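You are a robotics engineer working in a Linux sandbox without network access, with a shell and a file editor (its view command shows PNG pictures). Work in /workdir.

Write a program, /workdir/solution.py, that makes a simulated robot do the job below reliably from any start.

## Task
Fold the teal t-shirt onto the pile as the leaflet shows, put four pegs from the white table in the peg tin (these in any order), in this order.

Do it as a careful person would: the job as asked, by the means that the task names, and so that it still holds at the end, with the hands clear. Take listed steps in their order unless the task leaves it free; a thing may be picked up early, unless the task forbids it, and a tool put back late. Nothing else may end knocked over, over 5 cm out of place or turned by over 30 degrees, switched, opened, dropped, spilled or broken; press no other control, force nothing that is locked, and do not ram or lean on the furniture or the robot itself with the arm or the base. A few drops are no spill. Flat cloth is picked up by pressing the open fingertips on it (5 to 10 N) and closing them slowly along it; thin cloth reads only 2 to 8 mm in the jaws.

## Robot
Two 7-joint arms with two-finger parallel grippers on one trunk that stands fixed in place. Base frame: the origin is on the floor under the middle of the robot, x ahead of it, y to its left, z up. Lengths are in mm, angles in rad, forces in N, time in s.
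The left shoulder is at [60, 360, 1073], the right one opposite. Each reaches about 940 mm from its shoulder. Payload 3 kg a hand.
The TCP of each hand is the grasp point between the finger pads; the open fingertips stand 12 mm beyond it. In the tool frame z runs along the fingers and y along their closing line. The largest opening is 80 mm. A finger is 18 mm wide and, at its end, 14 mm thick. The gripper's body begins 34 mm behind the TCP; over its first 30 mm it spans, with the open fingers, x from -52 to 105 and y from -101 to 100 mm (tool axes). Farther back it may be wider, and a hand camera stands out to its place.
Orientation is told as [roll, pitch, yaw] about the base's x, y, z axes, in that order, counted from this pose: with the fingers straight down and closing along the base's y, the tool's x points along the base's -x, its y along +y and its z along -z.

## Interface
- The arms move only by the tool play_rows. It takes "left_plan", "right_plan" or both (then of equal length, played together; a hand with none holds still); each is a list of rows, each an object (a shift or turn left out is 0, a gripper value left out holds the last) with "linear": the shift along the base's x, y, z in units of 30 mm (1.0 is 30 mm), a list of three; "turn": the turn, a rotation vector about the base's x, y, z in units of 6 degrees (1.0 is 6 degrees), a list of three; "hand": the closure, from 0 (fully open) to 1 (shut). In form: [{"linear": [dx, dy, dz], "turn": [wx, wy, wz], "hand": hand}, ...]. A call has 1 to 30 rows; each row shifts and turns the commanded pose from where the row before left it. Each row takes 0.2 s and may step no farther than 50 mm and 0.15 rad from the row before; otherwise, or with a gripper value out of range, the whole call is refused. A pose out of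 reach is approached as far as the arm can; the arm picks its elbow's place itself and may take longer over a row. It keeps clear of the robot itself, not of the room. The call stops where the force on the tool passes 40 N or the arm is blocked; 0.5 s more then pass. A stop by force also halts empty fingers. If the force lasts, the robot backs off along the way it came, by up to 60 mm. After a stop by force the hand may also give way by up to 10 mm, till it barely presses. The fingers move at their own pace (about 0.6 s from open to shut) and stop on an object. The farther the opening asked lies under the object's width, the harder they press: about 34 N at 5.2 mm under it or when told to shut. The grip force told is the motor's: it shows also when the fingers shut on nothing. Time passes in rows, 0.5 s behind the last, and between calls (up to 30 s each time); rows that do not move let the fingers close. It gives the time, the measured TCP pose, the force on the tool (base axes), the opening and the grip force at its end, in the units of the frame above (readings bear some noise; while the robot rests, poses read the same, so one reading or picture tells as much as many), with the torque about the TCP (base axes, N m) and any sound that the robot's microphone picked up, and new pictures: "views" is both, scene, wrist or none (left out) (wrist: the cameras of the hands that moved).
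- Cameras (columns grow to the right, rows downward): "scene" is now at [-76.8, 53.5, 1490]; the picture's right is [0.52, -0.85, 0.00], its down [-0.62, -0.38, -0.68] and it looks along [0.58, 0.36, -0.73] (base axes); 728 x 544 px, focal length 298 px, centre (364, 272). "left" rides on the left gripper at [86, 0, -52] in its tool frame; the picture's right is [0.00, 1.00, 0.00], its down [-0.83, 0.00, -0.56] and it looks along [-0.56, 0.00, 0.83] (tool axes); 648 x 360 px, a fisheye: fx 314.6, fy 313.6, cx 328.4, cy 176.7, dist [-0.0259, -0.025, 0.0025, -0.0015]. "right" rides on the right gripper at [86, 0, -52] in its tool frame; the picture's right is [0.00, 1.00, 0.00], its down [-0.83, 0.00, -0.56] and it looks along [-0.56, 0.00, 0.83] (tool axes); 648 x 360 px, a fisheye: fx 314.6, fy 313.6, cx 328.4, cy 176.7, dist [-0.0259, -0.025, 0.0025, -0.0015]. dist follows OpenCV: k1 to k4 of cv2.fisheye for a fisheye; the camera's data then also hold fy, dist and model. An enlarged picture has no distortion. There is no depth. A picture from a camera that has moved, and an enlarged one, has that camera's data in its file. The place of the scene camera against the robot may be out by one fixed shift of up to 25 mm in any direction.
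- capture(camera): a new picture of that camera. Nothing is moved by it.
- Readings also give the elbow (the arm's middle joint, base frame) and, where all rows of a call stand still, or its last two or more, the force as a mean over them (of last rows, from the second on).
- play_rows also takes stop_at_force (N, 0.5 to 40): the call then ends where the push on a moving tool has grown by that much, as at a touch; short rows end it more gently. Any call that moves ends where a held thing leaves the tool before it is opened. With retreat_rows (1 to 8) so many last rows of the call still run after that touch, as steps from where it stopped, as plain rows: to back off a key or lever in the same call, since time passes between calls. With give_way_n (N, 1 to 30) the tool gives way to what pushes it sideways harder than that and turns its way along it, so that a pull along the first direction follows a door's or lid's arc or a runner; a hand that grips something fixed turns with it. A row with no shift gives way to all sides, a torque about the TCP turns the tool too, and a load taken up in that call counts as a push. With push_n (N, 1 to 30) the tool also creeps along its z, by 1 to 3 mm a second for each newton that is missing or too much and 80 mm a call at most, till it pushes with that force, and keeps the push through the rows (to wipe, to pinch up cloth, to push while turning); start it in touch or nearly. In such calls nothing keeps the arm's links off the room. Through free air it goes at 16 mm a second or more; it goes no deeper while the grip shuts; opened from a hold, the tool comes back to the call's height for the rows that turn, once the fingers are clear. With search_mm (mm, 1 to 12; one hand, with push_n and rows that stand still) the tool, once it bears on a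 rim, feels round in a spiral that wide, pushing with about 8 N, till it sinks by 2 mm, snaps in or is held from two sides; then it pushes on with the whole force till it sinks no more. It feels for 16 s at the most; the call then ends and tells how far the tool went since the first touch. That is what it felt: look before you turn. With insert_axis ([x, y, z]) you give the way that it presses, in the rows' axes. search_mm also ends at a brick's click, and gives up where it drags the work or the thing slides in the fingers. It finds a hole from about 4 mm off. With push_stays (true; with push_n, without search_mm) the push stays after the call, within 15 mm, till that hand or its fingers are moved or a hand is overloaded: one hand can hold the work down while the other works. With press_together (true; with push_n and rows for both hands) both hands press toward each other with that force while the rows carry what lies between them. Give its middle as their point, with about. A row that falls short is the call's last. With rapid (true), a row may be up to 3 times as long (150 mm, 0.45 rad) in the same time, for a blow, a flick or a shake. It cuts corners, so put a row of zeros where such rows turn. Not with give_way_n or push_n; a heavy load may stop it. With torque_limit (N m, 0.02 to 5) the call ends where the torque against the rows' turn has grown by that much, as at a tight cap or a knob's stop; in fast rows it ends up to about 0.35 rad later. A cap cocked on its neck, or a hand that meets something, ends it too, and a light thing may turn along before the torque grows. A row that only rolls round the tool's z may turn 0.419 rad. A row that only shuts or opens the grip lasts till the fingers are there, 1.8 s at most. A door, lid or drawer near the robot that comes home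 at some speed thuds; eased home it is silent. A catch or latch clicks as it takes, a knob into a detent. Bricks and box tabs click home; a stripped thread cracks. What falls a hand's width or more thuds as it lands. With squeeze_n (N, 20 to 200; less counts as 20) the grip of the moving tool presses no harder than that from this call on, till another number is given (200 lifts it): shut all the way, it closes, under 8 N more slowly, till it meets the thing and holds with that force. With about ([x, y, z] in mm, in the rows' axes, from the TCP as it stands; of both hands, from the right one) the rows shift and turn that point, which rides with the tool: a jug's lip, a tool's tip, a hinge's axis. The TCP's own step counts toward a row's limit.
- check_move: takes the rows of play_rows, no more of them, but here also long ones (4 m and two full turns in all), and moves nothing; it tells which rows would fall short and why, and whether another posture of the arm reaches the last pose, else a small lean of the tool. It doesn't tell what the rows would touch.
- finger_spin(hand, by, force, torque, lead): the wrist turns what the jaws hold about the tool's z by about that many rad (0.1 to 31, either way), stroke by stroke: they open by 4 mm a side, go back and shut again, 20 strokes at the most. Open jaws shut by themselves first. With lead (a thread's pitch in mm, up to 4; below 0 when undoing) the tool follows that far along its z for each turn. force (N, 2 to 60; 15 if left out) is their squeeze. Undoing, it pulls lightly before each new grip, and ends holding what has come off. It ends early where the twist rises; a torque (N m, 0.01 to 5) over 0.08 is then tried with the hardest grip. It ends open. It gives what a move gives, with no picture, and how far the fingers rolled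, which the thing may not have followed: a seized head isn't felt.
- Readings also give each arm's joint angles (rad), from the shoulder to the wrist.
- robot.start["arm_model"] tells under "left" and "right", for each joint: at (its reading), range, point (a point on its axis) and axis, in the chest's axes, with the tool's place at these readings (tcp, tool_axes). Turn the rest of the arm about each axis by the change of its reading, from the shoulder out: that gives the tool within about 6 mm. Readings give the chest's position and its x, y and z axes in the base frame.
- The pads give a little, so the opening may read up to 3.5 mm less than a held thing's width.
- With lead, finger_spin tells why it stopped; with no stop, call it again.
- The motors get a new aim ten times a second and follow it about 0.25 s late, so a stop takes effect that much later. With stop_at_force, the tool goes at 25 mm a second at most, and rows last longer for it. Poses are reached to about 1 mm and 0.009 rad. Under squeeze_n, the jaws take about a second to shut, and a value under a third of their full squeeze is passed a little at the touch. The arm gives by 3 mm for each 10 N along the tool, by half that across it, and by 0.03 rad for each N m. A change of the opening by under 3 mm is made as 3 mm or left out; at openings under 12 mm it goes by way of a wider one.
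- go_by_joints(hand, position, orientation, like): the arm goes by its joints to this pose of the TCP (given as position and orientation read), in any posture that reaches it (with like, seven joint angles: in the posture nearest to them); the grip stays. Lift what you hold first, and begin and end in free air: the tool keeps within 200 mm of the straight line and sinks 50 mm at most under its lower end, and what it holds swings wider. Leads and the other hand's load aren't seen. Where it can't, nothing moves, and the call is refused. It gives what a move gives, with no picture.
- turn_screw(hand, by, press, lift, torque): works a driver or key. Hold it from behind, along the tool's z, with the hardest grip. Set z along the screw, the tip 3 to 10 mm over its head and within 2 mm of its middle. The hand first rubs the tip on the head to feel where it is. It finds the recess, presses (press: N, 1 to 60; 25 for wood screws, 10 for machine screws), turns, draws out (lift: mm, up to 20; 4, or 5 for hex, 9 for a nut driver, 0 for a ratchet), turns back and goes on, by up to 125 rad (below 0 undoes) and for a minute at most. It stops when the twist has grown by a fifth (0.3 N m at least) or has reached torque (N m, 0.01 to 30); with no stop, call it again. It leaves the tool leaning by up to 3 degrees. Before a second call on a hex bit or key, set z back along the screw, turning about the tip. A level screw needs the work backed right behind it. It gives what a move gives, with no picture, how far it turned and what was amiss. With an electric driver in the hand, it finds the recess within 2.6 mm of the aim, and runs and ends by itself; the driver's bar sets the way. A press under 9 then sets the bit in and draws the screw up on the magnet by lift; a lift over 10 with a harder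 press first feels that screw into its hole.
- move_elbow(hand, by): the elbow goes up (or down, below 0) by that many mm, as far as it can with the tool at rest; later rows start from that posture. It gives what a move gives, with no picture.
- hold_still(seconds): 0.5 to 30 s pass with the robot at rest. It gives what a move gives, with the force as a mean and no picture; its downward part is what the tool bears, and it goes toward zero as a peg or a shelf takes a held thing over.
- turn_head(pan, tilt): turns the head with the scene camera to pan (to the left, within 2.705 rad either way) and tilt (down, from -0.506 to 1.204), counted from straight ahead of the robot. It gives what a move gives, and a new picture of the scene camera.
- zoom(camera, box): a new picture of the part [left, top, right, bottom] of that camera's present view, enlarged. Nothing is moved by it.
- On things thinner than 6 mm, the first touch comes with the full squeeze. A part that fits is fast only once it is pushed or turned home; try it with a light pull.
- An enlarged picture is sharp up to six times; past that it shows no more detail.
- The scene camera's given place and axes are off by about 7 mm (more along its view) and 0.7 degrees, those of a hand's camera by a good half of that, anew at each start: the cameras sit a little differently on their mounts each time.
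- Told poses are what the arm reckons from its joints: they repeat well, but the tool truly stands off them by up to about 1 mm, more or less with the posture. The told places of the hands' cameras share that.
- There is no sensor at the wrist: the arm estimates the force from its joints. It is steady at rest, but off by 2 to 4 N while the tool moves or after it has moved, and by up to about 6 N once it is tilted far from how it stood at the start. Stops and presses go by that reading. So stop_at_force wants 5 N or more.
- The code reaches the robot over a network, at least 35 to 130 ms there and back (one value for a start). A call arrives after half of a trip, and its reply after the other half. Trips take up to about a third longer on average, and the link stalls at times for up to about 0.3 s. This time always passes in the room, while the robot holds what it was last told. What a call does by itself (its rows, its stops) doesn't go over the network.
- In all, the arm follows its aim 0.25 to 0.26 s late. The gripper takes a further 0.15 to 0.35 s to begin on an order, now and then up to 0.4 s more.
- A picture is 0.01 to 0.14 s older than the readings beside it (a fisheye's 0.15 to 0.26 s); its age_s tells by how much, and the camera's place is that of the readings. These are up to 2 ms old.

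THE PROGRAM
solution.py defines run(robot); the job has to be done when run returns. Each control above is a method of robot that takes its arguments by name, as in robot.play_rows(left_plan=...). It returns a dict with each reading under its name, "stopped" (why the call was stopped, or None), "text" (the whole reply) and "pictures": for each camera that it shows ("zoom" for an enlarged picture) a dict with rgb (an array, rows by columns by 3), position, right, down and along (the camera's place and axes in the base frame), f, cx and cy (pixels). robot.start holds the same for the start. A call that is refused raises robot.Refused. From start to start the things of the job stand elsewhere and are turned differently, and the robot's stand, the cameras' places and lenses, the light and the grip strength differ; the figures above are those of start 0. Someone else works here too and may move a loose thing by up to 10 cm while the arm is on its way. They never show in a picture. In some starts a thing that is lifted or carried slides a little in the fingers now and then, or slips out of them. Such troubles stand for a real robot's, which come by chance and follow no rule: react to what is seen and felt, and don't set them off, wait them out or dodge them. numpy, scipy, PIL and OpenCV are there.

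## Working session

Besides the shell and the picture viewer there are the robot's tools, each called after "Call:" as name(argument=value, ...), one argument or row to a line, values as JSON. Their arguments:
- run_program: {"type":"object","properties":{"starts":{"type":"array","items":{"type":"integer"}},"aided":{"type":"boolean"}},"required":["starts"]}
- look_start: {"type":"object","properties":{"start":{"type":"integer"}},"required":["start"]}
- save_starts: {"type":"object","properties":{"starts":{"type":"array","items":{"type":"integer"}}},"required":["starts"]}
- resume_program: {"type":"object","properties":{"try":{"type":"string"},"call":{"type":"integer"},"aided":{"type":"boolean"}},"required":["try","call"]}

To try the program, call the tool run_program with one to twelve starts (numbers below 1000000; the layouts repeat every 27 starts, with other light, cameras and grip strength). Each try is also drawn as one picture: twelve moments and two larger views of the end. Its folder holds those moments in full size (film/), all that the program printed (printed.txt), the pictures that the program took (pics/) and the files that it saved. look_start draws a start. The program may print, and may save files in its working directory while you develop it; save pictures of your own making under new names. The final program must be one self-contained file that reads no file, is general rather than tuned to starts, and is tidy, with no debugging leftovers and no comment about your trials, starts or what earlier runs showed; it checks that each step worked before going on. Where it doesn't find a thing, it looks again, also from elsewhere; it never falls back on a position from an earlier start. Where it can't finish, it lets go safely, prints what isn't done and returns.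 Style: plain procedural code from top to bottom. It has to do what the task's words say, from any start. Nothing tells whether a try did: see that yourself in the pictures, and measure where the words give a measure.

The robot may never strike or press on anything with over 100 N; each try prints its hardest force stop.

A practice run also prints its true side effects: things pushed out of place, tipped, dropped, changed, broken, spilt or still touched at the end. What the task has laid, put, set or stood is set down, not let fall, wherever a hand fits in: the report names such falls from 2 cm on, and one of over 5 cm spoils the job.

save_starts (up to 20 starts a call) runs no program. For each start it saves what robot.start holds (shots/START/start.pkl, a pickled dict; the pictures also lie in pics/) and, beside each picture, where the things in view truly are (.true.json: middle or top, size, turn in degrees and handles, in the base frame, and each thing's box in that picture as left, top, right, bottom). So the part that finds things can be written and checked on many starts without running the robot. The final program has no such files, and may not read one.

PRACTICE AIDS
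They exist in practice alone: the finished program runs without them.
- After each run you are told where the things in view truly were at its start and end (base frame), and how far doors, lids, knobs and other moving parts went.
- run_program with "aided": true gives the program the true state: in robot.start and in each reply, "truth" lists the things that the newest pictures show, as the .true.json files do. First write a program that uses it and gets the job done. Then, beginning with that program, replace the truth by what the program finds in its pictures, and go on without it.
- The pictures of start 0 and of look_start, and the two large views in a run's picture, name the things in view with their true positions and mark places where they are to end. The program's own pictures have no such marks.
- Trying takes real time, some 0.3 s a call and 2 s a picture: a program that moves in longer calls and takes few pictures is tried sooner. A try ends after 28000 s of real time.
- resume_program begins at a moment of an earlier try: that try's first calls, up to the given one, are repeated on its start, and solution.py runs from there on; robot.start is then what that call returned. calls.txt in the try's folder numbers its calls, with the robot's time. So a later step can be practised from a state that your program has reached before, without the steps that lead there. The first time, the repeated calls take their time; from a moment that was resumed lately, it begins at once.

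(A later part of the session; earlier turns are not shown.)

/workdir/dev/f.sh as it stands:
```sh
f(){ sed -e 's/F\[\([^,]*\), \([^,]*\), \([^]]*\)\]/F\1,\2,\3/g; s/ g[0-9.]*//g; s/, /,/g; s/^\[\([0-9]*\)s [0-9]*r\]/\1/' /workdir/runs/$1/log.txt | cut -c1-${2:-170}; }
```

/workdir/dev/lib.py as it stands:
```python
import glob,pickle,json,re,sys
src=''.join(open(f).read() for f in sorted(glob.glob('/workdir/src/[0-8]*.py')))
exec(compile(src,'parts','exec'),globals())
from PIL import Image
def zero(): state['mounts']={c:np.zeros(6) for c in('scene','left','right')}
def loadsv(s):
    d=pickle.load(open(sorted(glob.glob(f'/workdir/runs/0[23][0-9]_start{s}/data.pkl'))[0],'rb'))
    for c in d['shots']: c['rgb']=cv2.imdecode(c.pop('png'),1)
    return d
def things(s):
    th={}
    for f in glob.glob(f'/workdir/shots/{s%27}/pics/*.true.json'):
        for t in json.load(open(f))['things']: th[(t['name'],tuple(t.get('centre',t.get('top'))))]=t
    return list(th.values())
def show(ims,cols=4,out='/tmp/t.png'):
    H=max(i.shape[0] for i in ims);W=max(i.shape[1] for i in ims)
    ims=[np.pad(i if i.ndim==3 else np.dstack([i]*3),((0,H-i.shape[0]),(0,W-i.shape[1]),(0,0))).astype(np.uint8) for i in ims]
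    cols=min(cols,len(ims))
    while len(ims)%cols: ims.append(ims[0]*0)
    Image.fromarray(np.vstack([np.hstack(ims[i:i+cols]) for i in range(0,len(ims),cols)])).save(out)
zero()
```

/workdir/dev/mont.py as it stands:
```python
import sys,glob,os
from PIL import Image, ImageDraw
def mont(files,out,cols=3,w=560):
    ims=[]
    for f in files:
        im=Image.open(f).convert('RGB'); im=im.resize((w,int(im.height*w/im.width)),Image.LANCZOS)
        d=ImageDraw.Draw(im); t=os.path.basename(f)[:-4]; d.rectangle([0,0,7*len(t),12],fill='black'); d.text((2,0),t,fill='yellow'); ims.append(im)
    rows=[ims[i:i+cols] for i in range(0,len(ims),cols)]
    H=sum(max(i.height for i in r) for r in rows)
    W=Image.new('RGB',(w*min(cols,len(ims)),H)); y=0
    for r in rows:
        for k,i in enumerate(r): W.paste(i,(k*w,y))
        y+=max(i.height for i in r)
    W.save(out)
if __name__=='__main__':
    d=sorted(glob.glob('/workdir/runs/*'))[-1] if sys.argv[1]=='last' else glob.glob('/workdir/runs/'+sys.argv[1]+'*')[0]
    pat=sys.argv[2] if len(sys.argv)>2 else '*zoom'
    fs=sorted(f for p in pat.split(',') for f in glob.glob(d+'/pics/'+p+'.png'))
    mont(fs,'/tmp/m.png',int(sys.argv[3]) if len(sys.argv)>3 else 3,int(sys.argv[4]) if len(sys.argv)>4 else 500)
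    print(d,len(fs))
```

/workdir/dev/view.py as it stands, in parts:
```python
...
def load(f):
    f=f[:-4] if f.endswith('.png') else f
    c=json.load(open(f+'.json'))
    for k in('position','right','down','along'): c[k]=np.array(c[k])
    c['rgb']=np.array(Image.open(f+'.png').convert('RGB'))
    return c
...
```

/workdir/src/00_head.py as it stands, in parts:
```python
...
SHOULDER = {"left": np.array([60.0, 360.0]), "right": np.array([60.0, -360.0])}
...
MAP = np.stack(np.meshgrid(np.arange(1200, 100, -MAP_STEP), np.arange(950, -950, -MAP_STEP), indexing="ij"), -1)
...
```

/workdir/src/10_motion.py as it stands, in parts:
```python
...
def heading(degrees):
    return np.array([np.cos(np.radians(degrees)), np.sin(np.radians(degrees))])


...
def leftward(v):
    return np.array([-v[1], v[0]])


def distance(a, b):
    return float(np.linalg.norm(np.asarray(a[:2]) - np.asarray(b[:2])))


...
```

View /tmp/m.png

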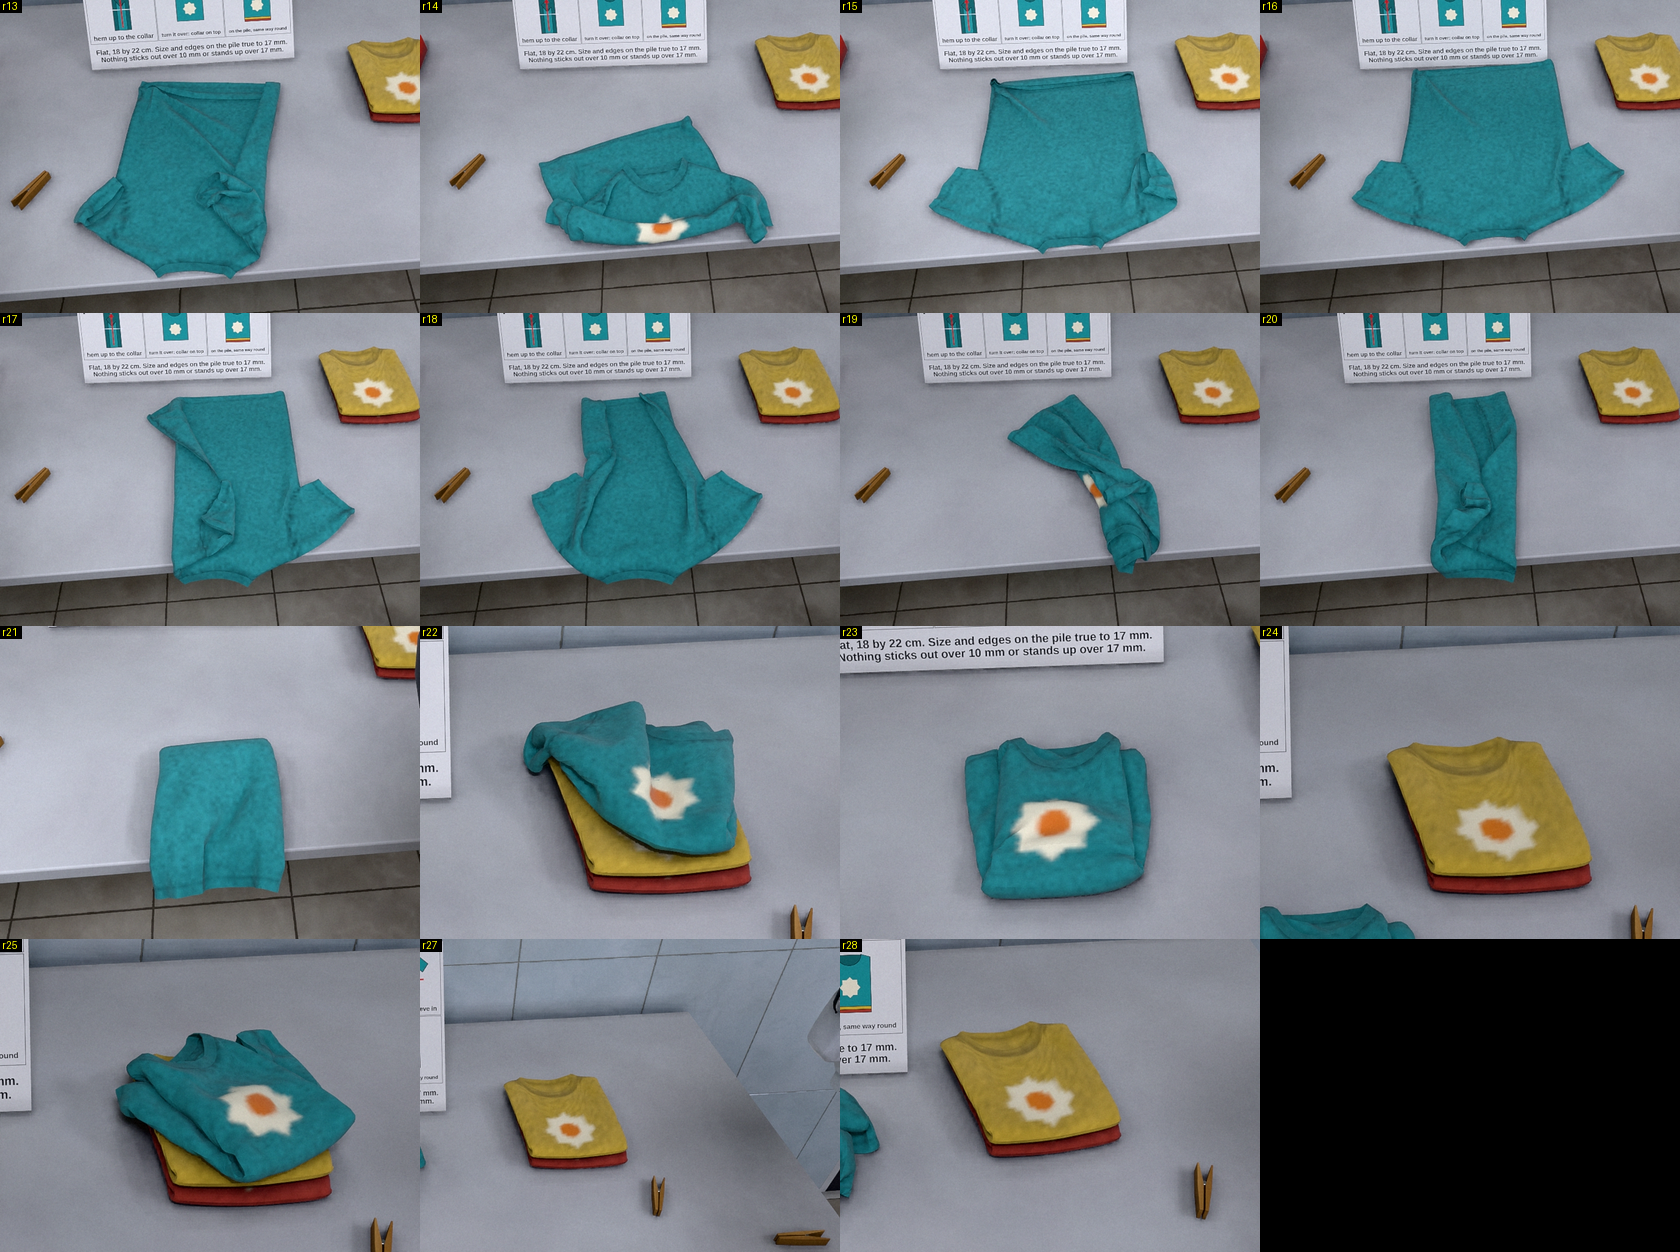

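```bash
cd /workdir/runs; for r in 017 018 020 021 023; do echo "=== $r"; sed -n '/^def run/,$p' ${r}_start14/solution.py; done; grep -n -A22 "^def fold1\|^def arcfold\|^def flap" 020_start14/solution.py | head -60; cat ../dev/z.sh
```

```text
=== 017
def run(robot):
    setup(robot); note(robot.hold_still(seconds=0.5)); status(); snap()
    R=RY(0)
    f=lambda x,z: dict(left=[([x,140,z],R,0.6)],right=[([x,-105,z],R,0.6)])
    move(**f(480,900)); move(**f(480,775)); move(**f(480,753),step=10); move(**f(425,753),step=15); move(**f(425,900))
    clear('left','right')
    zoom_at([560,20,740],300)
    A=np.array([828-55-14,-138+8.]); B=A+[0,2*(68-8)]
    R=RY(0,-15)
    move(right=[([*A,900],R,0.7)])
    grab1(right=(A,R),opening=26,press=753.5)
    move(right=[(p,R) for p in arc(A,B,45,z1=775)],step=20,views='wrist')
    letgo('right',opening=26); clear('right')
    zoom_at([560,20,740],300)
    A=np.array([565-55-14,218-4.]); B=np.array([A[0],2*(20+90)-A[1]])
    R=RY(0)
    move(left=[([*A,900],R,0.7)])
    grab1(left=(A,R),opening=26)
    move(left=[(p,R) for p in arc(A,B,75,z1=785)],step=20,views='wrist')
    letgo('left',opening=26); clear('left')
    zoom_at([560,20,740],300)
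=== 018
def run(robot):
    setup(robot); note(robot.hold_still(seconds=0.5)); status(); snap()
    A=np.array([772-16,-138+20.]); B=np.array([A[0],2*(20-90)-A[1]+10])
    R=RY(0)
    move(right=[([*A,900],R,0.7)])
    grab1(right=(A,R),opening=26,press=752)
    move(right=[(p,R) for p in arc(A,B,35,z1=772)],step=20,views='wrist')
    letgo('right',opening=26); clear('right')
    zoom_at([560,20,740],300)
    A=np.array([600,178-10.]); B=np.array([A[0],2*(20+90)-A[1]])
    R=RY(-90)
    move(left=[([*A,900],R,0.7)])
    grab1(left=(A,R),opening=26)
    move(left=[(p,RY(-90,0,0)) for p in arc(A,B,40,z1=775)],step=20,views='wrist')
    letgo('left',opening=26); clear('left')
    zoom_at([560,20,740],300)
=== 020
def run(robot):
    setup(robot); note(robot.hold_still(seconds=0.5)); status(); snap()
    for h,A,B,y0,y1,sg in(('left',[526,156.],[468,15.],-147+0,-65,-1),):
        A=np.array(A);B=np.array(B)
        move(**{h:[([*A,900],RY(y0),0.7)]})
        grab1(**{h:(A,RY(y0))},opening=26,press=752)
        W=arc(A,B,70,z1=790)
        move(**{h:[(p,RY(y0+(y1-y0)*(i+1)/8)) for i,p in enumerate(W)]},step=20,views='wrist')
        letgo(h,opening=34); clear(h)
        zoom_at([560,20,740],300)
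=== 021
def run(robot):
    setup(robot); note(robot.hold_still(seconds=0.5)); status(); snap()
    RL=tilt(RY(-90),[1,0,0],-12); RR=tilt(RY(90),[1,0,0],12)
    A=np.array([748,82.]); B=np.array([748,-38.])
    move(left=[([*A+[0,60],900],RL,0.7),([*A,850],RL,0.7)],right=[([*B-[0,60],900],RR,0.7),([*B,850],RR,0.7)])
    grab1(left=(A,RL),right=(B,RR),opening=28,press=753)
    zoom_at([560,20,740],300)
    a=arc(A,[352,80],150,z1=790,n=10); b=arc(B,[352,-40],150,z1=790,n=10)
    move(left=[(p,tilt(RL,[0,1,0],-2*(i+1))) for i,p in enumerate(a[:5])],right=[(p,tilt(RR,[0,1,0],-2*(i+1))) for i,p in enumerate(b[:5])],step=25,views='wrist')
    zoom_at([560,20,740],300)
    move(left=[(p,tilt(RL,[0,1,0],-2*(i+6))) for i,p in enumerate(a[5:])],right=[(p,tilt(RR,[0,1,0],-2*(i+6))) for i,p in enumerate(b[5:])],step=25,views='wrist')
    letgo('left','right',opening=34); clear('left','right')
    zoom_at([480,20,740],220)
=== 023
def run(robot):
    setup(robot); note(robot.hold_still(seconds=0.5)); status(); snap()
    RL=tilt(RY(-90),[1,0,0],-12); RR=tilt(RY(90),[1,0,0],12)
    A=np.array([526,76.]); B=np.array([526,-52.])
    move(left=[([*A+[0,60],900],RL,0.6),([*A,850],RL,0.6)],right=[([*B-[0,60],900],RR,0.6),([*B,850],RR,0.6)])
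    grab1(left=(A,RL),right=(B,RR),opening=34,press=756)
    def go(way,**k): move(left=[([x,A[1]+2,z],tilt(RL,[0,1,0],-t)) for x,z,t in way],right=[([x,B[1]-2,z],tilt(RR,[0,1,0],-t)) for x,z,t in way],**k)
    go([(530,800,0),(580,900,0),(680,1000,0),(760,1010,0)],step=25,views='wrist')
    zoom_at([760,20,880],220)
    go([(750,975,0),(690,930,10),(600,850,20),(520,790,25),(500,775,25)],step=20,views='wrist')
    play(left=[{'hand':0.62}],right=[{'hand':0.62}],tag='open')
    go([(475,810,25),(470,900,10)]); clear('left','right')
    zoom_at([620,20,750],170)
#!/bin/bash
# z.sh N x0 x1 y0 y1 z scale : rectify last N zoom pictures of the last run
d=$(ls -d /workdir/runs/* | tail -1); n=$1; shift
l=$(ls $d/pics/*zoom.png | tail -$n | sed 's#/workdir/runs/##; s#.png##' | tr '\n' ',' | sed 's/,$//'); echo $l
cd /workdir/dev; python3 view.py $l $@
```

```bash
cd /workdir/dev; python3 - <<'E'
from lib import *
ims=[cv2.imread('/workdir/runs/033_start%s/note%02d.jpg'%(s,k))[...,::-1] for s,k in ((14,4),(14,5),(14,6),(4,4),(4,5),(4,6))]
show(ims,3)
E
```

```text
(no output)
```

View /tmp/t.png

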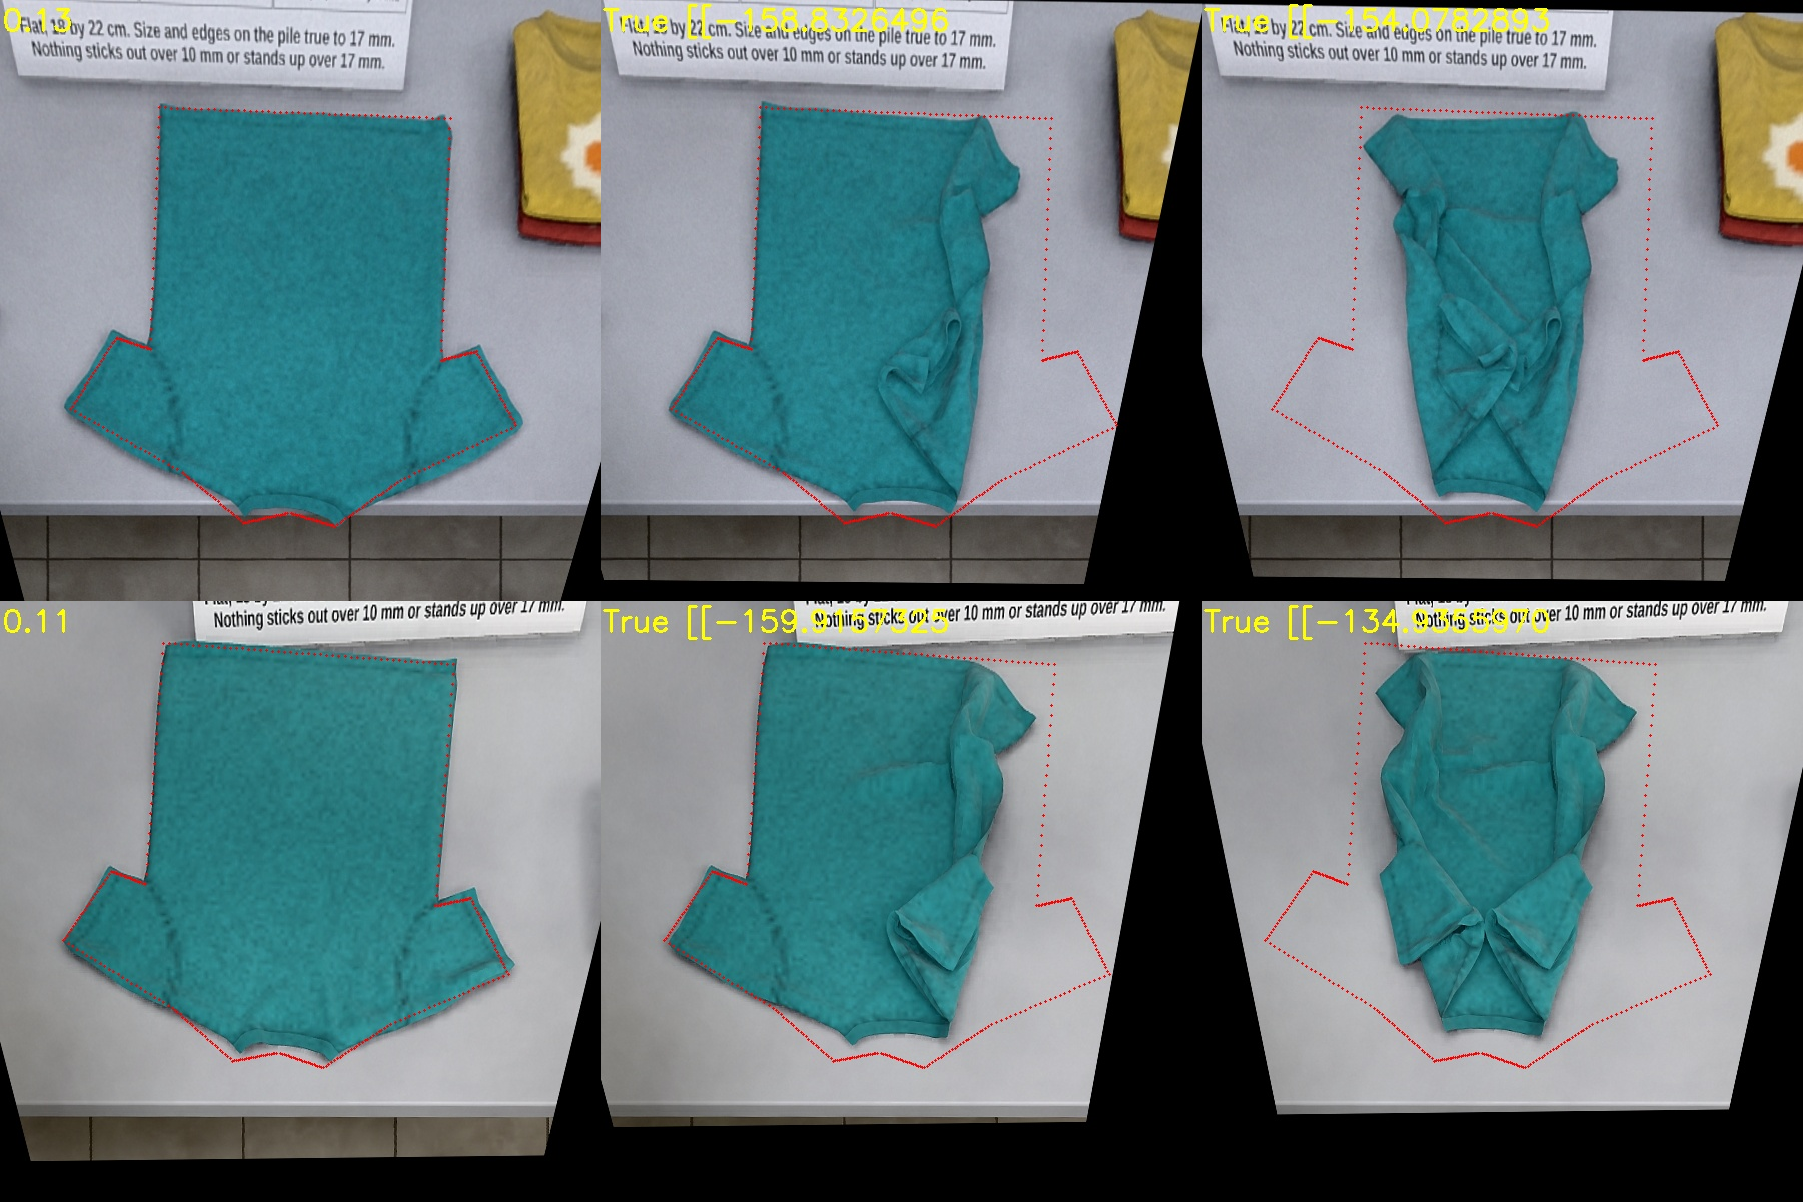

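```bash
cd /workdir/runs; for r in 016 017 018 020 021 023; do echo "=== $r"; grep -i "top_z\|own_c\|teal" ${r}_start14/log.txt | cut -c1-330 | tail -3; done; python3 - <<'E'
import sys,glob; sys.path.insert(0,'/workdir/dev')
from PIL import Image
import json
fs=sorted(glob.glob('/workdir/runs/00[1-4]_*/pics/*zoom.png')); print(fs[:20])
print(open(glob.glob('/workdir/shots/14/pics/*scene.true.json')[0]).read()[:2500])
E
which gcc cc g++ clang; nproc; python3 -c "import mujoco" ; pip list 2>/dev/null | head -40
```

```text
=== 016
=== 017
=== 018
=== 020
=== 021
=== 023
['/workdir/runs/003_start1/pics/002_zoom.png', '/workdir/runs/003_start1/pics/003_zoom.png', '/workdir/runs/003_start1/pics/004_zoom.png', '/workdir/runs/003_start1/pics/005_zoom.png', '/workdir/runs/003_start1/pics/007_zoom.png', '/workdir/runs/004_start19/pics/009_zoom.png', '/workdir/runs/004_start19/pics/011_zoom.png', '/workdir/runs/004_start19/pics/014_zoom.png', '/workdir/runs/004_start19/pics/016_zoom.png', '/workdir/runs/004_start19/pics/019_zoom.png', '/workdir/runs/004_start19/pics/021_zoom.png']
{"time_s": 0.0, "things": [{"name": "teal t-shirt", "centre": [686.0, 42.0, 763.0], "corners": [[793.0, 81.0, 741.0], [662.0, 160.0, 759.0], [574.0, 53.0, 751.0], [704.0, -63.0, 741.0]], "top_z": 808.0, "own_corners": [[656.0, 38.0, 751.0], [647.0, 19.0, 741.0], [730.0, -12.0, 741.0], [598.0, 98.0, 741.0]], "lies_open": 0.23, "neck": [736.0, 80.0, 742.0], "box": [290, 254, 367, 314]}, {"name": "peg", "centre": [483.0, -610.0, 748.0], "size": [74.0, 18.0, 16.0], "yaw": -93.0, "tilt": 0, "foot_top_z": [740.0, 756.0], "box": [566, 317, 599, 326]}, {"name": "peg tin inside", "top": [880.0, 602.0, 744.0], "size": [124.0, 104.0], "yaw": -88.0}, {"name": "peg", "centre": [561.0, 358.0, 748.0], "size": [74.0,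 18.0, 16.0], "yaw": 149.0, "tilt": 0, "foot_top_z": [740.0, 756.0], "box": [198, 312, 224, 338]}, {"name": "peg", "centre": [585.0, -426.0, 748.0], "size": [74.0, 18.0, 16.0], "yaw": -21.0, "tilt": 0, "foot_top_z": [740.0, 756.0], "box": [496, 286, 504, 310]}, {"name": "peg", "centre": [634.0, 528.0, 748.0], "size": [74.0, 18.0, 16.0], "yaw": -64.0, "tilt": 0, "foot_top_z": [740.0, 756.0], "box": [139, 299, 170, 316]}, {"name": "folded yellow t-shirt", "centre": [776.0, -316.0, 771.0], "size": [189.0, 229.0, 21.0], "yaw": -89.0, "tilt": 0, "foot_top_z": [761.0, 782.0], "box": [412, 228, 483, 276]}, {"name": "folded red t-shirt", "centre": [775.0, -324.0, 750.0], "size": [189.0, 229.0, 21.0], "yaw": -91.0, "tilt": 0, "foot_top_z": [738.0, 762.0], "box": [418, 251, 483, 282]}, {"name": "leaflet", "centre": [932.0, 94.0, 873.0], "size": [420.0, 193.0, 265.0], "yaw": -92.0, "tilt": 0, "foot_top_z": [740.0, 1005.0], "box": [237, 152, 378, 254]}]}
2which: no gcc in (/usr/local/sbin:/usr/local/bin:/usr/sbin:/usr/bin:/sbin:/bin)
which: no cc in (/usr/local/sbin:/usr/local/bin:/usr/sbin:/usr/bin:/sbin:/bin)
which: no g++ in (/usr/local/sbin:/usr/local/bin:/usr/sbin:/usr/bin:/sbin:/bin)
which: no clang in (/usr/local/sbin:/usr/local/bin:/usr/sbin:/usr/bin:/sbin:/bin)
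```

```bash
cd /workdir/runs; python3 - <<'E'
import sys,glob; sys.path.insert(0,'/workdir/dev')
from mont import mont
mont(sorted(glob.glob('/workdir/runs/003_start1/pics/*zoom.png'))[:2]+sorted(glob.glob('/workdir/runs/023_start14/pics/*zoom.png'))[-1:]+sorted(glob.glob('/workdir/runs/020_start14/pics/*zoom.png'))[-2:]+sorted(glob.glob('/workdir/runs/017_start14/pics/*zoom.png'))[-1:],'/tmp/m.png',3,640)
E
tail -3 023_start14/log.txt | cut -c1-400; tail -5 023_start14/printed.txt | cut -c1-600
```

```text
[253.8s real 152]  l [470, 78, 900] [10, -12, -92] F[-1.6, -1.3, 0.5] o30.8 g0.1|r [469, -54, 900] [-10, -12, 92] F[0.4, 2.1, 1.9] o30.0 g0.1 
[256.9s real 154]  l [430, 520, 1050] [0, 0, 0] F[-0.2, -2.5, 0.6] o30.8 g0.2|r [430, -520, 1050] [0, 0, 0] F[0.3, 2.6, 1.5] o30.0 g0.2 
  zoom  ([[686.0, 92.0, 741.0], [676.0, -42.0, 750.0], [568.0, 66.0, 762.0], [540.0, 56.0, 755.0]], [693.0, 19.0, 742.0], 783.0, 0.25, '')
```

View /tmp/m.png

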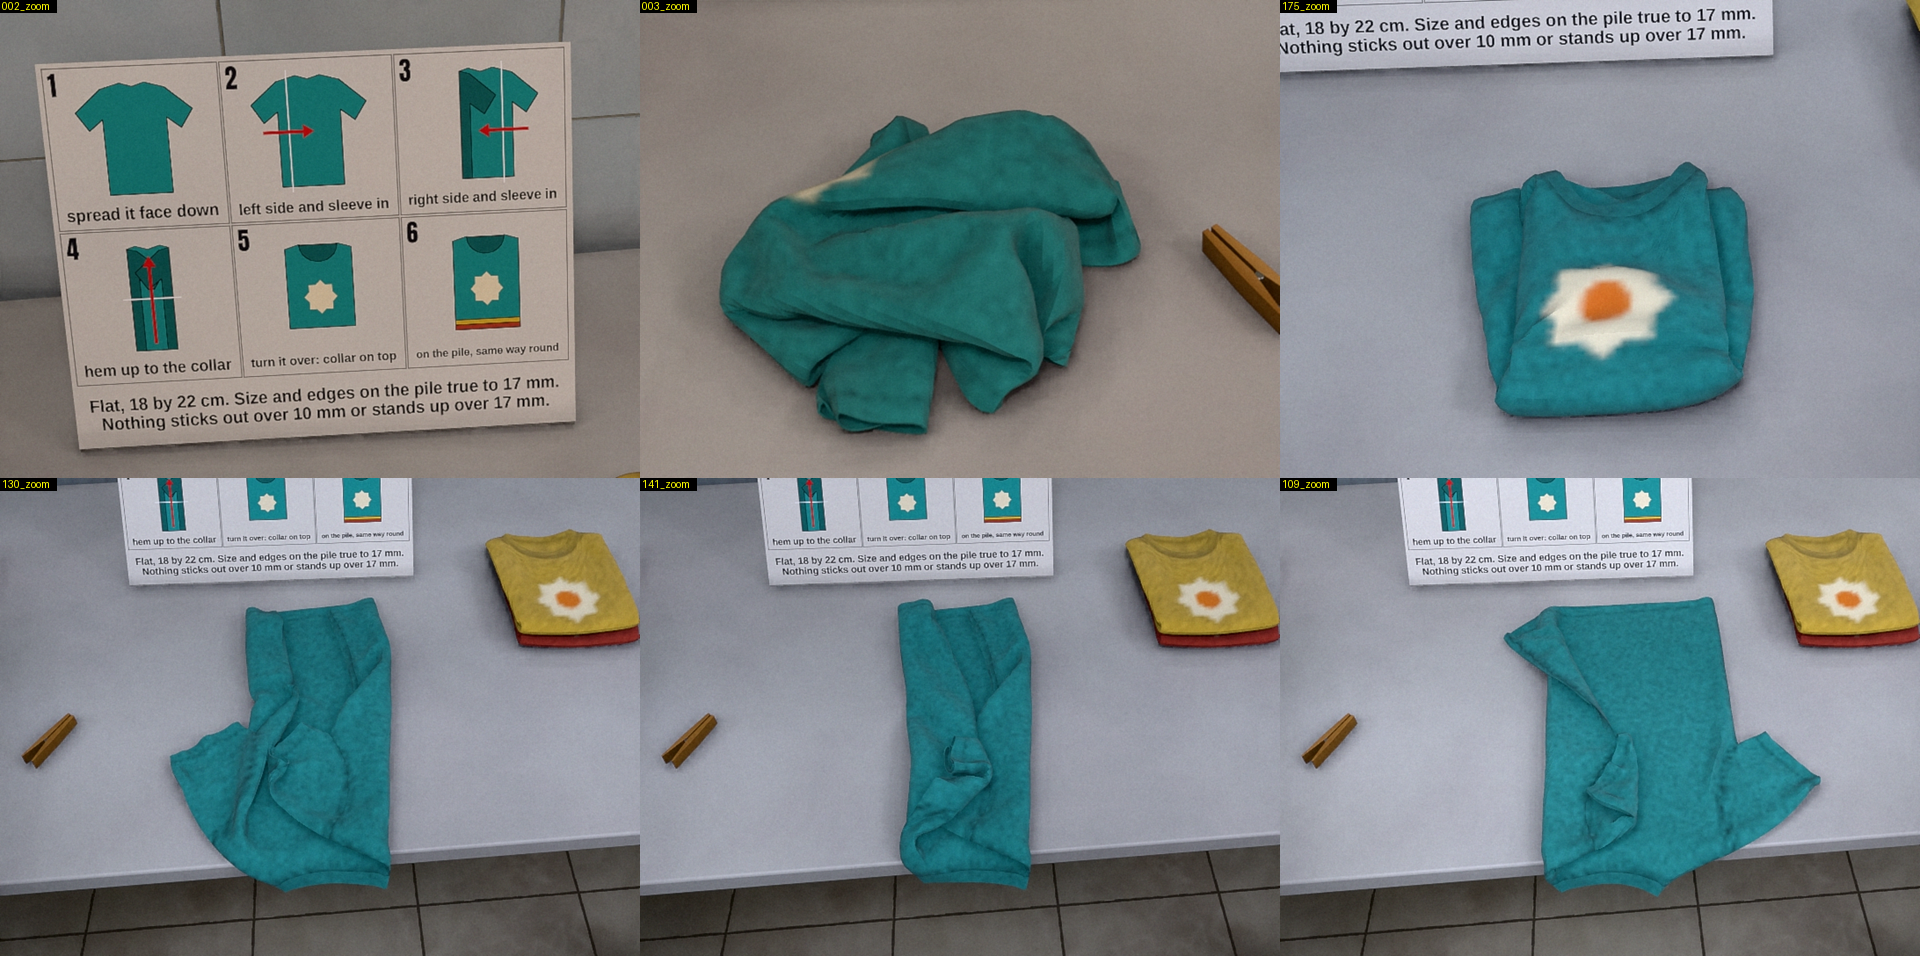

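```bash
cd /workdir/dev; python3 - <<'E'
from lib import *
ims=[]
for s,k in ((14,4),(4,4),(19,4)):
    d=pickle.load(open('/workdir/runs/033_start%d/note%02d.pkl'%(s,k),'rb'))
    m=np.unpackbits(d['mask'])[:MAP.shape[0]*MAP.shape[1]].reshape(MAP.shape[:2])>0
    c=max(cv2.findContours(m.astype(np.uint8),cv2.RETR_EXTERNAL,cv2.CHAIN_APPROX_NONE)[0],key=len)
    p=cv2.approxPolyDP(c,2.0,True)[:,0]; xy=MAP[p[:,1],p[:,0]]
    t=d['t']; h=np.array(t['own_corners'])[:,:2]; 
    sh=d['a'][0]
    q=(xy-sh[:2])@np.array([heading(sh[2]),heading(sh[2]+90)]).T+[225,0]
    print(s,np.round(q).astype(int).tolist())
    print('  true',np.round((np.r_[h,[t['neck'][:2]]]-sh[:2])@np.array([heading(sh[2]),heading(sh[2]+90)]).T+[225,0]).tolist())
E
. ./f.sh; f 033_start17 150 | tail -32; f 033_start3 190 | tail -8
```

```text
14 [[0, -160], [251, -160], [261, -166], [248, -198], [255, -208], [328, -251], [344, -241], [380, -181], [427, -65], [445, -51], [436, -41], [433, -1], [443, 39], [455, 52], [434, 73], [369, 209], [337, 248], [325, 249], [249, 200], [264, 167], [257, 158], [10, 159], [-3, 151], [4, 127]]
  true [[4.0, -157.0], [16.0, 151.0], [342.0, 246.0], [344.0, -245.0], [435.0, 2.0]]
4 [[5, -158], [251, -159], [262, -164], [250, -199], [255, -205], [334, -245], [345, -236], [381, -176], [425, -64], [441, -45], [430, -28], [432, 31], [442, 54], [422, 84], [383, 168], [327, 248], [245, 199], [259, 168], [256, 160], [37, 164], [5, 159], [11, -113], [-3, -130]]
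  true [[2.0, -158.0], [-1.0, 162.0], [335.0, 241.0], [347.0, -235.0], [429.0, 7.0]]
19 [[3, 149], [11, 126], [7, 80], [17, 39], [3, -20], [-6, -160], [123, -152], [251, -160], [255, -164], [240, -191], [243, -201], [319, -249], [338, -240], [366, -197], [421, -61], [435, -45], [428, -34], [426, 6], [435, 60], [381, 151], [376, 186], [335, 242], [322, 249], [274, 208], [249, 198], [262, 162], [257, 157], [97, 160]]
  true [[0.0, -147.0], [13.0, 145.0], [336.0, 243.0], [338.0, -242.0], [428.0, 9.0]]
114 #90 r [637,-118,880,20,0,0] F0.2,-1.3,1.1 o29.8 
116 #92 r [634,-119,766,20,0,0] F-0.3,-0.6,2.9 o27.0 
117 #93 r [636,-117,761,20,0,1] F-5.6,-3.3,23.3 o26.5 
119 #94 r [635,-115,762,20,1,1] F-3.6,1.7,21.1 o3.2 
120 #95 r [633,-119,763,20,0,0] F0.1,0.9,9.8 o3.2 
124 #96 r [605,-62,1293,90,1,-1] F0.7,-1.4,-1.5 o3.0 
126 #97 r [581,-330,1300,90,0,0] F-0.7,-0.8,0.5 o3.0 
134 #101 r [580,-94,985,90,7,8] F-1.3,-0.6,0.0 o3.0 
136 #102 r [581,-270,815,90,0,0] F-1.6,-1.3,0.4 o3.0 
140 #105 l [565,89,879,-88,0,0] F1.6,-0.6,0.9 o29.5 
142 #107 l [554,78,765,-88,0,0] F1.3,0.1,0.4 o26.5 
143 #108 l [554,78,755,-88,0,0] F0.3,1.2,8.1 o26.5 
145 #109 l [554,77,755,-87,0,0] F0.1,-0.8,6.2 o3.2 
146 #110 l [554,79,764,-88,0,0] F1.6,-1.4,0.7 o3.0 
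149 #111 l [551,170,1100,-90,0,0] F2.0,0.3,-0.1 o3.2 r [551,-170,1100,90,0,0] F-0.7,-1.1,-0.1 o3.0 
150 #112 l [551,180,1101,-90,0,0] F1.9,0.2,-0.5 o3.2 r [551,-180,1100,90,0,0] F-0.1,-1.3,-1.1 o3.0 
151 #113 l [552,190,1100,-90,0,0] F1.9,-1.1,0.6 o3.2 r [551,-189,1100,90,0,0] F-1.0,-0.9,0.5 o3.0 
152 #114 l [550,199,1100,-90,0,0] F1.4,-4.4,0.5 o3.2 r [551,-200,1099,90,0,0] F-0.6,3.0,0.1 o3.0 
159 #115 l [724,193,835,-90,0,0] F1.2,-2.2,1.0 o3.2 r [723,-194,835,90,0,0] F-0.5,0.0,0.3 o3.0 
160 #116 l [792,193,780,-90,0,0] F1.7,-0.6,-1.5 o3.2 r [790,-193,780,90,0,0] F-1.0,0.3,0.8 o3.0 
162 #117 l [791,193,780,-90,0,0] F1.9,0.3,-1.1 o32.2 r [790,-194,780,90,0,0] F-1.1,-1.3,0.4 o32.0 
164 #118 l [792,193,880,-90,0,0] F2.4,-0.4,-0.4 o32.2 r [791,-195,880,90,0,0] F-2.5,-0.5,0.4 o32.0 
167 #119 l [389,600,1100,0,0,0] F2.7,-0.9,0.5 o32.2 
172 #120 r [391,-600,1100,0,0,0] F-1.8,0.4,-0.6 o32.0 
172 NOTE 2 [795.8,-4.9,105.2,257.1,32.8] 0.1 True False {'own_corners': [[668.0,-210.0,755.0],[717.0,-248.0,742.0],[535.0,50.0,741.0],[616.0,116.0,756
178 #123 l [663,-194,881,-43,6,-5] F1.0,-0.6,0.5 o28.2 
183 #125 l [391,600,1099,0,1,0] F1.2,0.4,1.0 o28.2 
183 NOTE 3 [796.5,-2.0,105.1,257.3,31.3] 0.1 True False {'own_corners': [[668.0,-210.0,755.0],[717.0,-248.0,742.0],[535.0,50.0,741.0],[616.0,116.0,756
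189 #128 l [661,-192,880,-42,5,-4] F1.2,0.2,-0.1 o28.2 
194 #130 l [389,600,1100,0,0,0] F1.4,-0.7,0.2 o28.2 
194 spread False
194 DUMP spread.pkl 130
315 NOTE 6 [588.3,-52.7,194.0,0.0,400.0] True [[-125.9,-102.2,-108.5,-108.0,-124.5,-105.1,-72.1],[132.1,116.1,110.8,115.1,122.9,87.0,63.7]] {'own_corners': [[750.0,119.0,746.0],[787.0,-136.0
315 DUMP sides.pkl 197
320 #200 l [754,106,879,-76,3,-12] F-0.8,2.6,0.7 o32.0 r [813,-126,880,104,-3,12] F0.7,-0.8,-1.2 o31.7 
322 #201 l [769,50,765,-76,3,-12] F0.2,1.0,-0.5 o28.1 r [799,-72,766,104,-2,12] F1.3,0.1,-1.1 o27.8 
323 #202 l [769,49,757,-76,3,-12] F-0.7,1.7,4.4 o28.1 r [800,-70,757,104,-2,12] F3.3,0.4,2.6 o27.6 
328 #203 l [769,49,757,-76,3,-11] F0.8,1.9,4.4 o1.6 r [800,-70,756,104,-2,12] F0.1,1.9,5.1 o2.6 
329 #204 l [768,50,767,-76,3,-12] F0.2,0.1,-0.6 o1.6 r [798,-72,766,104,-2,12] F1.7,-0.7,-1.2 o2.6 
330 #205 l [750,50,812,-76,3,-12] F4.3,0.4,0.4 o0.0 r [778,-75,811,104,-2,12] F95.2,-8.7,45.1 o2.6 stopped in row 1: the simulation cannoto on; the commanded pose is now the measured one
```

```bash
cd /workdir/dev; python3 - <<'E'
from lib import *
for s in range(27):
    th=things(s); y=[t for t in th if t['name']=='folded yellow t-shirt']; r=[t for t in th if t['name']=='folded red t-shirt']; l=[t for t in th if t['name']=='leaflet']
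    if not y: print(s,'none'); continue
    y=y[0]; c=np.array(y['centre'][:2]); a=y['yaw']+90; A=heading(a); L=leftward(A)
    off=(np.array(r[0]['centre'][:2])-c)@np.array([A,L]).T if r else None
    print(s,c,a,'red',np.round(off) if r else None,r and r[0]['yaw']+90,'far r',[round(distance(c+136*A+o*L,SHOULDER['right'])) for o in(-35,0,35)],'left r',round(distance(c+115*A+64*L,SHOULDER['left'])),'leaflet',l and l[0]['centre'][:2])
E
. ./f.sh; for s in 1 10 6 9; do echo == $s; f 031_start$s 150 | grep -i -E "pile|stopped|F-?[0-9]{2}\.|,-?[0-9]{2}\.[0-9]" | head -14; done
```

```text
0 none
1 [ 645. -339.] -11.0 red [ -2. -13.] -13.0 far r [713, 719, 726] left r 968 leaflet []
2 [ 782. -418.] -32.0 red [-5. -5.] -35.0 far r [834, 847, 862] left r 1159 leaflet []
3 [ 640. -432.] -16.0 red [-3. -9.] -19.0 far r [716, 719, 724] left r 1040 leaflet [999.0, -143.0]
4 [ 620. -441.] 0.0 red [ -1. -10.] -3.0 far r [706, 701, 698] left r 999 leaflet []
5 [ 677. -390.] -22.0 red [-4. -5.] -24.0 far r [739, 747, 758] left r 1048 leaflet []
6 none
7 [ 665. -319.] 14.0 red [ 1. -2.] 12.0 far r [746, 741, 736] left r 916 leaflet [963.0, -13.0]
8 none
9 [ 731. -520.] -25.0 red [-5. -4.] -28.0 far r [818, 823, 830] left r 1184 leaflet []
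10 [ 728. -390.] -5.0 red [ -1. -13.] -7.0 far r [804, 805, 807] left r 1052 leaflet []
11 [ 713. -487.] 27.0 red None [] far r [796, 777, 759] left r 1035 leaflet [975.0, -73.0]
12 [ 767. -345.] -27.0 red [-4. -5.] -29.0 far r [816, 829, 844] left r 1092 leaflet []
13 [ 619. -372.] 8.0 red [ 2. -3.] 5.0 far r [699, 694, 690] left r 931 leaflet [903.0, -48.0]
14 [ 776. -316.] 1.0 red [-1. -8.] -1.0 far r [853, 853, 855] left r 1030 leaflet [932.0, 94.0]
15 [ 579. -279.] -23.0 red [-5. -4.] -26.0 far r [631, 645, 661] left r 902 leaflet [987.0, 49.0]
16 [ 667. -464.] 27.0 red [ -3. -11.] 24.0 far r [748, 729, 712] left r 987 leaflet [915.0, -17.0]
17 none
18 [ 736. -319.] -5.0 red [ -1. -13.] -8.0 far r [808, 812, 817] left r 1012 leaflet []
19 [ 750. -284.] -30.0 red [-5. -5.] -33.0 far r [791, 808, 826] left r 1045 leaflet []
20 [ 591. -275.] -5.0 red [ -2. -12.] -7.0 far r [665, 670, 678] left r 873 leaflet []
21 [ 597. -376.] -7.0 red [ -0. -14.] -10.0 far r [671, 673, 676] left r 952 leaflet []
22 [ 673. -387.] -9.0 red [ -1. -14.] -12.0 far r [746, 749, 753] left r 1017 leaflet []
23 [ 753. -537.] 8.0 red [ 2. -3.] 6.0 far r [855, 843, 832] left r 1142 leaflet []
24 [ 653. -265.] 9.0 red [ 2. -2.] 7.0 far r [737, 737, 737] left r 884 leaflet []
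25 [ 542. -676.] -2.0 red [ -1. -10.] -5.0 far r [712, 696, 682] left r 1145 leaflet []
26 [ 631. -333.] 27.0 red [ -3. -11.] 24.0 far r [710, 698, 687] left r 870 leaflet []
== 1
17 mounts [-17.1,7.0,-8.1,4.2,5.0,11.2] [-0.0,1.3,-0.2,-0.2,0.1,0.2] [-2.5,-0.3,3.8,0.1,-0.9,-0.9]
17 EDGE [381.0,0.0] [1.0,-0.0] [-700.0,665.0] leaf 868.0 pile {'middle': array([ 642.73238956,-340.26599847]),'angle': np.float64(-10.0),'misfit': np.
79 PILE [545.0,-331.9] -3.0
== 10
20 EDGE [383.0,0.0] [1.0,-0.0] [-695.0,665.0] leaf 890.0 pile {'middle': array([ 726.10134184,-391.32397078]),'angle': np.float64(-4.0),'misfit': np.f
37 #39 l [500,449,756,11,0,0] F0.2,-0.9,1.1 o15.3 stopped in row 1 (left hand): the force on the tool changed by as much as was asked; the commanded p
61 #53 l [510,367,756,1,0,0] F-0.4,-1.1,-0.9 o15.3 stopped in row 1 (left hand): the force on the tool changed by as much as was asked; the commanded 
88 #67 l [475,533,756,23,0,0] F-1.1,-1.2,0.5 o15.3 stopped in row 1 (left hand): the force on the tool changed by as much as was asked; the commanded 
112 #81 l [614,427,756,7,0,0] F0.0,-1.0,-0.6 o15.3 stopped in row 1 (left hand): the force on the tool changed by as much as was asked; the commanded 
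136 PILE [548.6,-377.6] -4.0
151 PILE [553.7,-304.0] -3.0
160 #106 r [558,-246,774,86,-2,-42] F0.1,0.0,2.3 o80.1 stopped in row 11 (right hand): the force on the tool passed its limit at 40 N (the readings ar
166 PILE [546.1,-352.2] -6.0
180 PILE [542.5,-368.3] -7.0
== 6
18 mounts [-9.3,-5.6,-13.8,7.8,-1.8,8.9] [2.1,-2.3,3.7,0.5,0.6,0.2] [-1.6,-6.3,-5.2,1.0,-0.1,0.7]
18 EDGE [479.0,0.0] [1.0,-0.0] [-845.0,545.0] leaf 958.0 pile {'middle': array([ 698.50085688,-477.31928176]),'angle': np.float64(-3.0),'misfit': np.f
111 PILE [639.1,-473.4] -3.0
127 PILE [648.2,-303.0] -1.0
137 #92 r [650,-254,775,88,-1,-42] F2.9,0.5,0.5 o79.8 stopped in row 12 (right hand): the force on the tool passed its limit at 40 N (the readings are
143 PILE [644.8,-361.0] -4.0
152 #100 r [650,-276,775,87,-2,-42] F2.5,0.8,0.7 o79.8 stopped in row 8 (right hand): the force on the tool passed its limit at 40 N (the readings are
157 PILE [642.9,-382.4] -6.0
166 #108 r [648,-324,776,85,-4,-42] F1.8,0.2,2.0 o79.8 stopped in row 11 (right hand): the force on the tool passed its limit at 40 N (the readings ar
171 PILE [637.6,-430.2] -7.0
179 #116 r [642,-359,775,86,-2,-41] F5.7,6.8,11.6 o80.1 
184 PILE [631.4,-468.8] -7.0
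203 PILE [695.8,-475.7] -3.0
240 #156 l [778,194,772,-14,0,0] F0.0,1.0,1.7 o15.3 stopped in row 2 (left hand): the force on the tool changed by as much as was asked; the commanded
== 9
20 mounts [-13.7,3.0,-10.8,6.3,-15.6,8.3] [-0.5,-2.1,-1.5,0.3,-0.2,-0.2] [-0.4,-2.2,1.2,0.4,-0.1,-0.1]
20 EDGE [381.0,0.0] [1.0,-0.0] [-850.0,545.0] leaf 870.0 pile {'middle': array([ 729.63578445,-521.10473122]),'angle': np.float64(-24.0),'misfit': np.
82 #67 r [497,-292,756,9,0,0] F0.0,-1.1,0.9 o15.6 stopped in row 1 (right hand): the force on the tool changed by as much as was asked; the commanded 
192 PILE [485.2,-468.0] -4.0
201 #127 r [480,-535,771,86,0,0] F0.5,-1.1,-2.3 o79.9 stopped in row 10 (right hand): the force on the tool passed its limit at 40 N (the readings are
206 PILE [481.8,-433.7] 0.0
222 PILE [486.3,-306.1] -3.0
233 #143 r [397,-298,772,-5,0,0] F-0.6,-0.3,2.5 o79.9 stopped in row 9 (right hand): the force on the tool passed its limit at 40 N (the readings are 
238 PILE [515.2,-311.1] -4.0
246 #151 r [408,-301,772,-5,0,0] F0.8,-1.6,-0.5 o79.9 stopped in row 7 (right hand): the force on the tool passed its limit at 40 N (the readings are 
251 PILE [525.9,-312.8] -4.0
```

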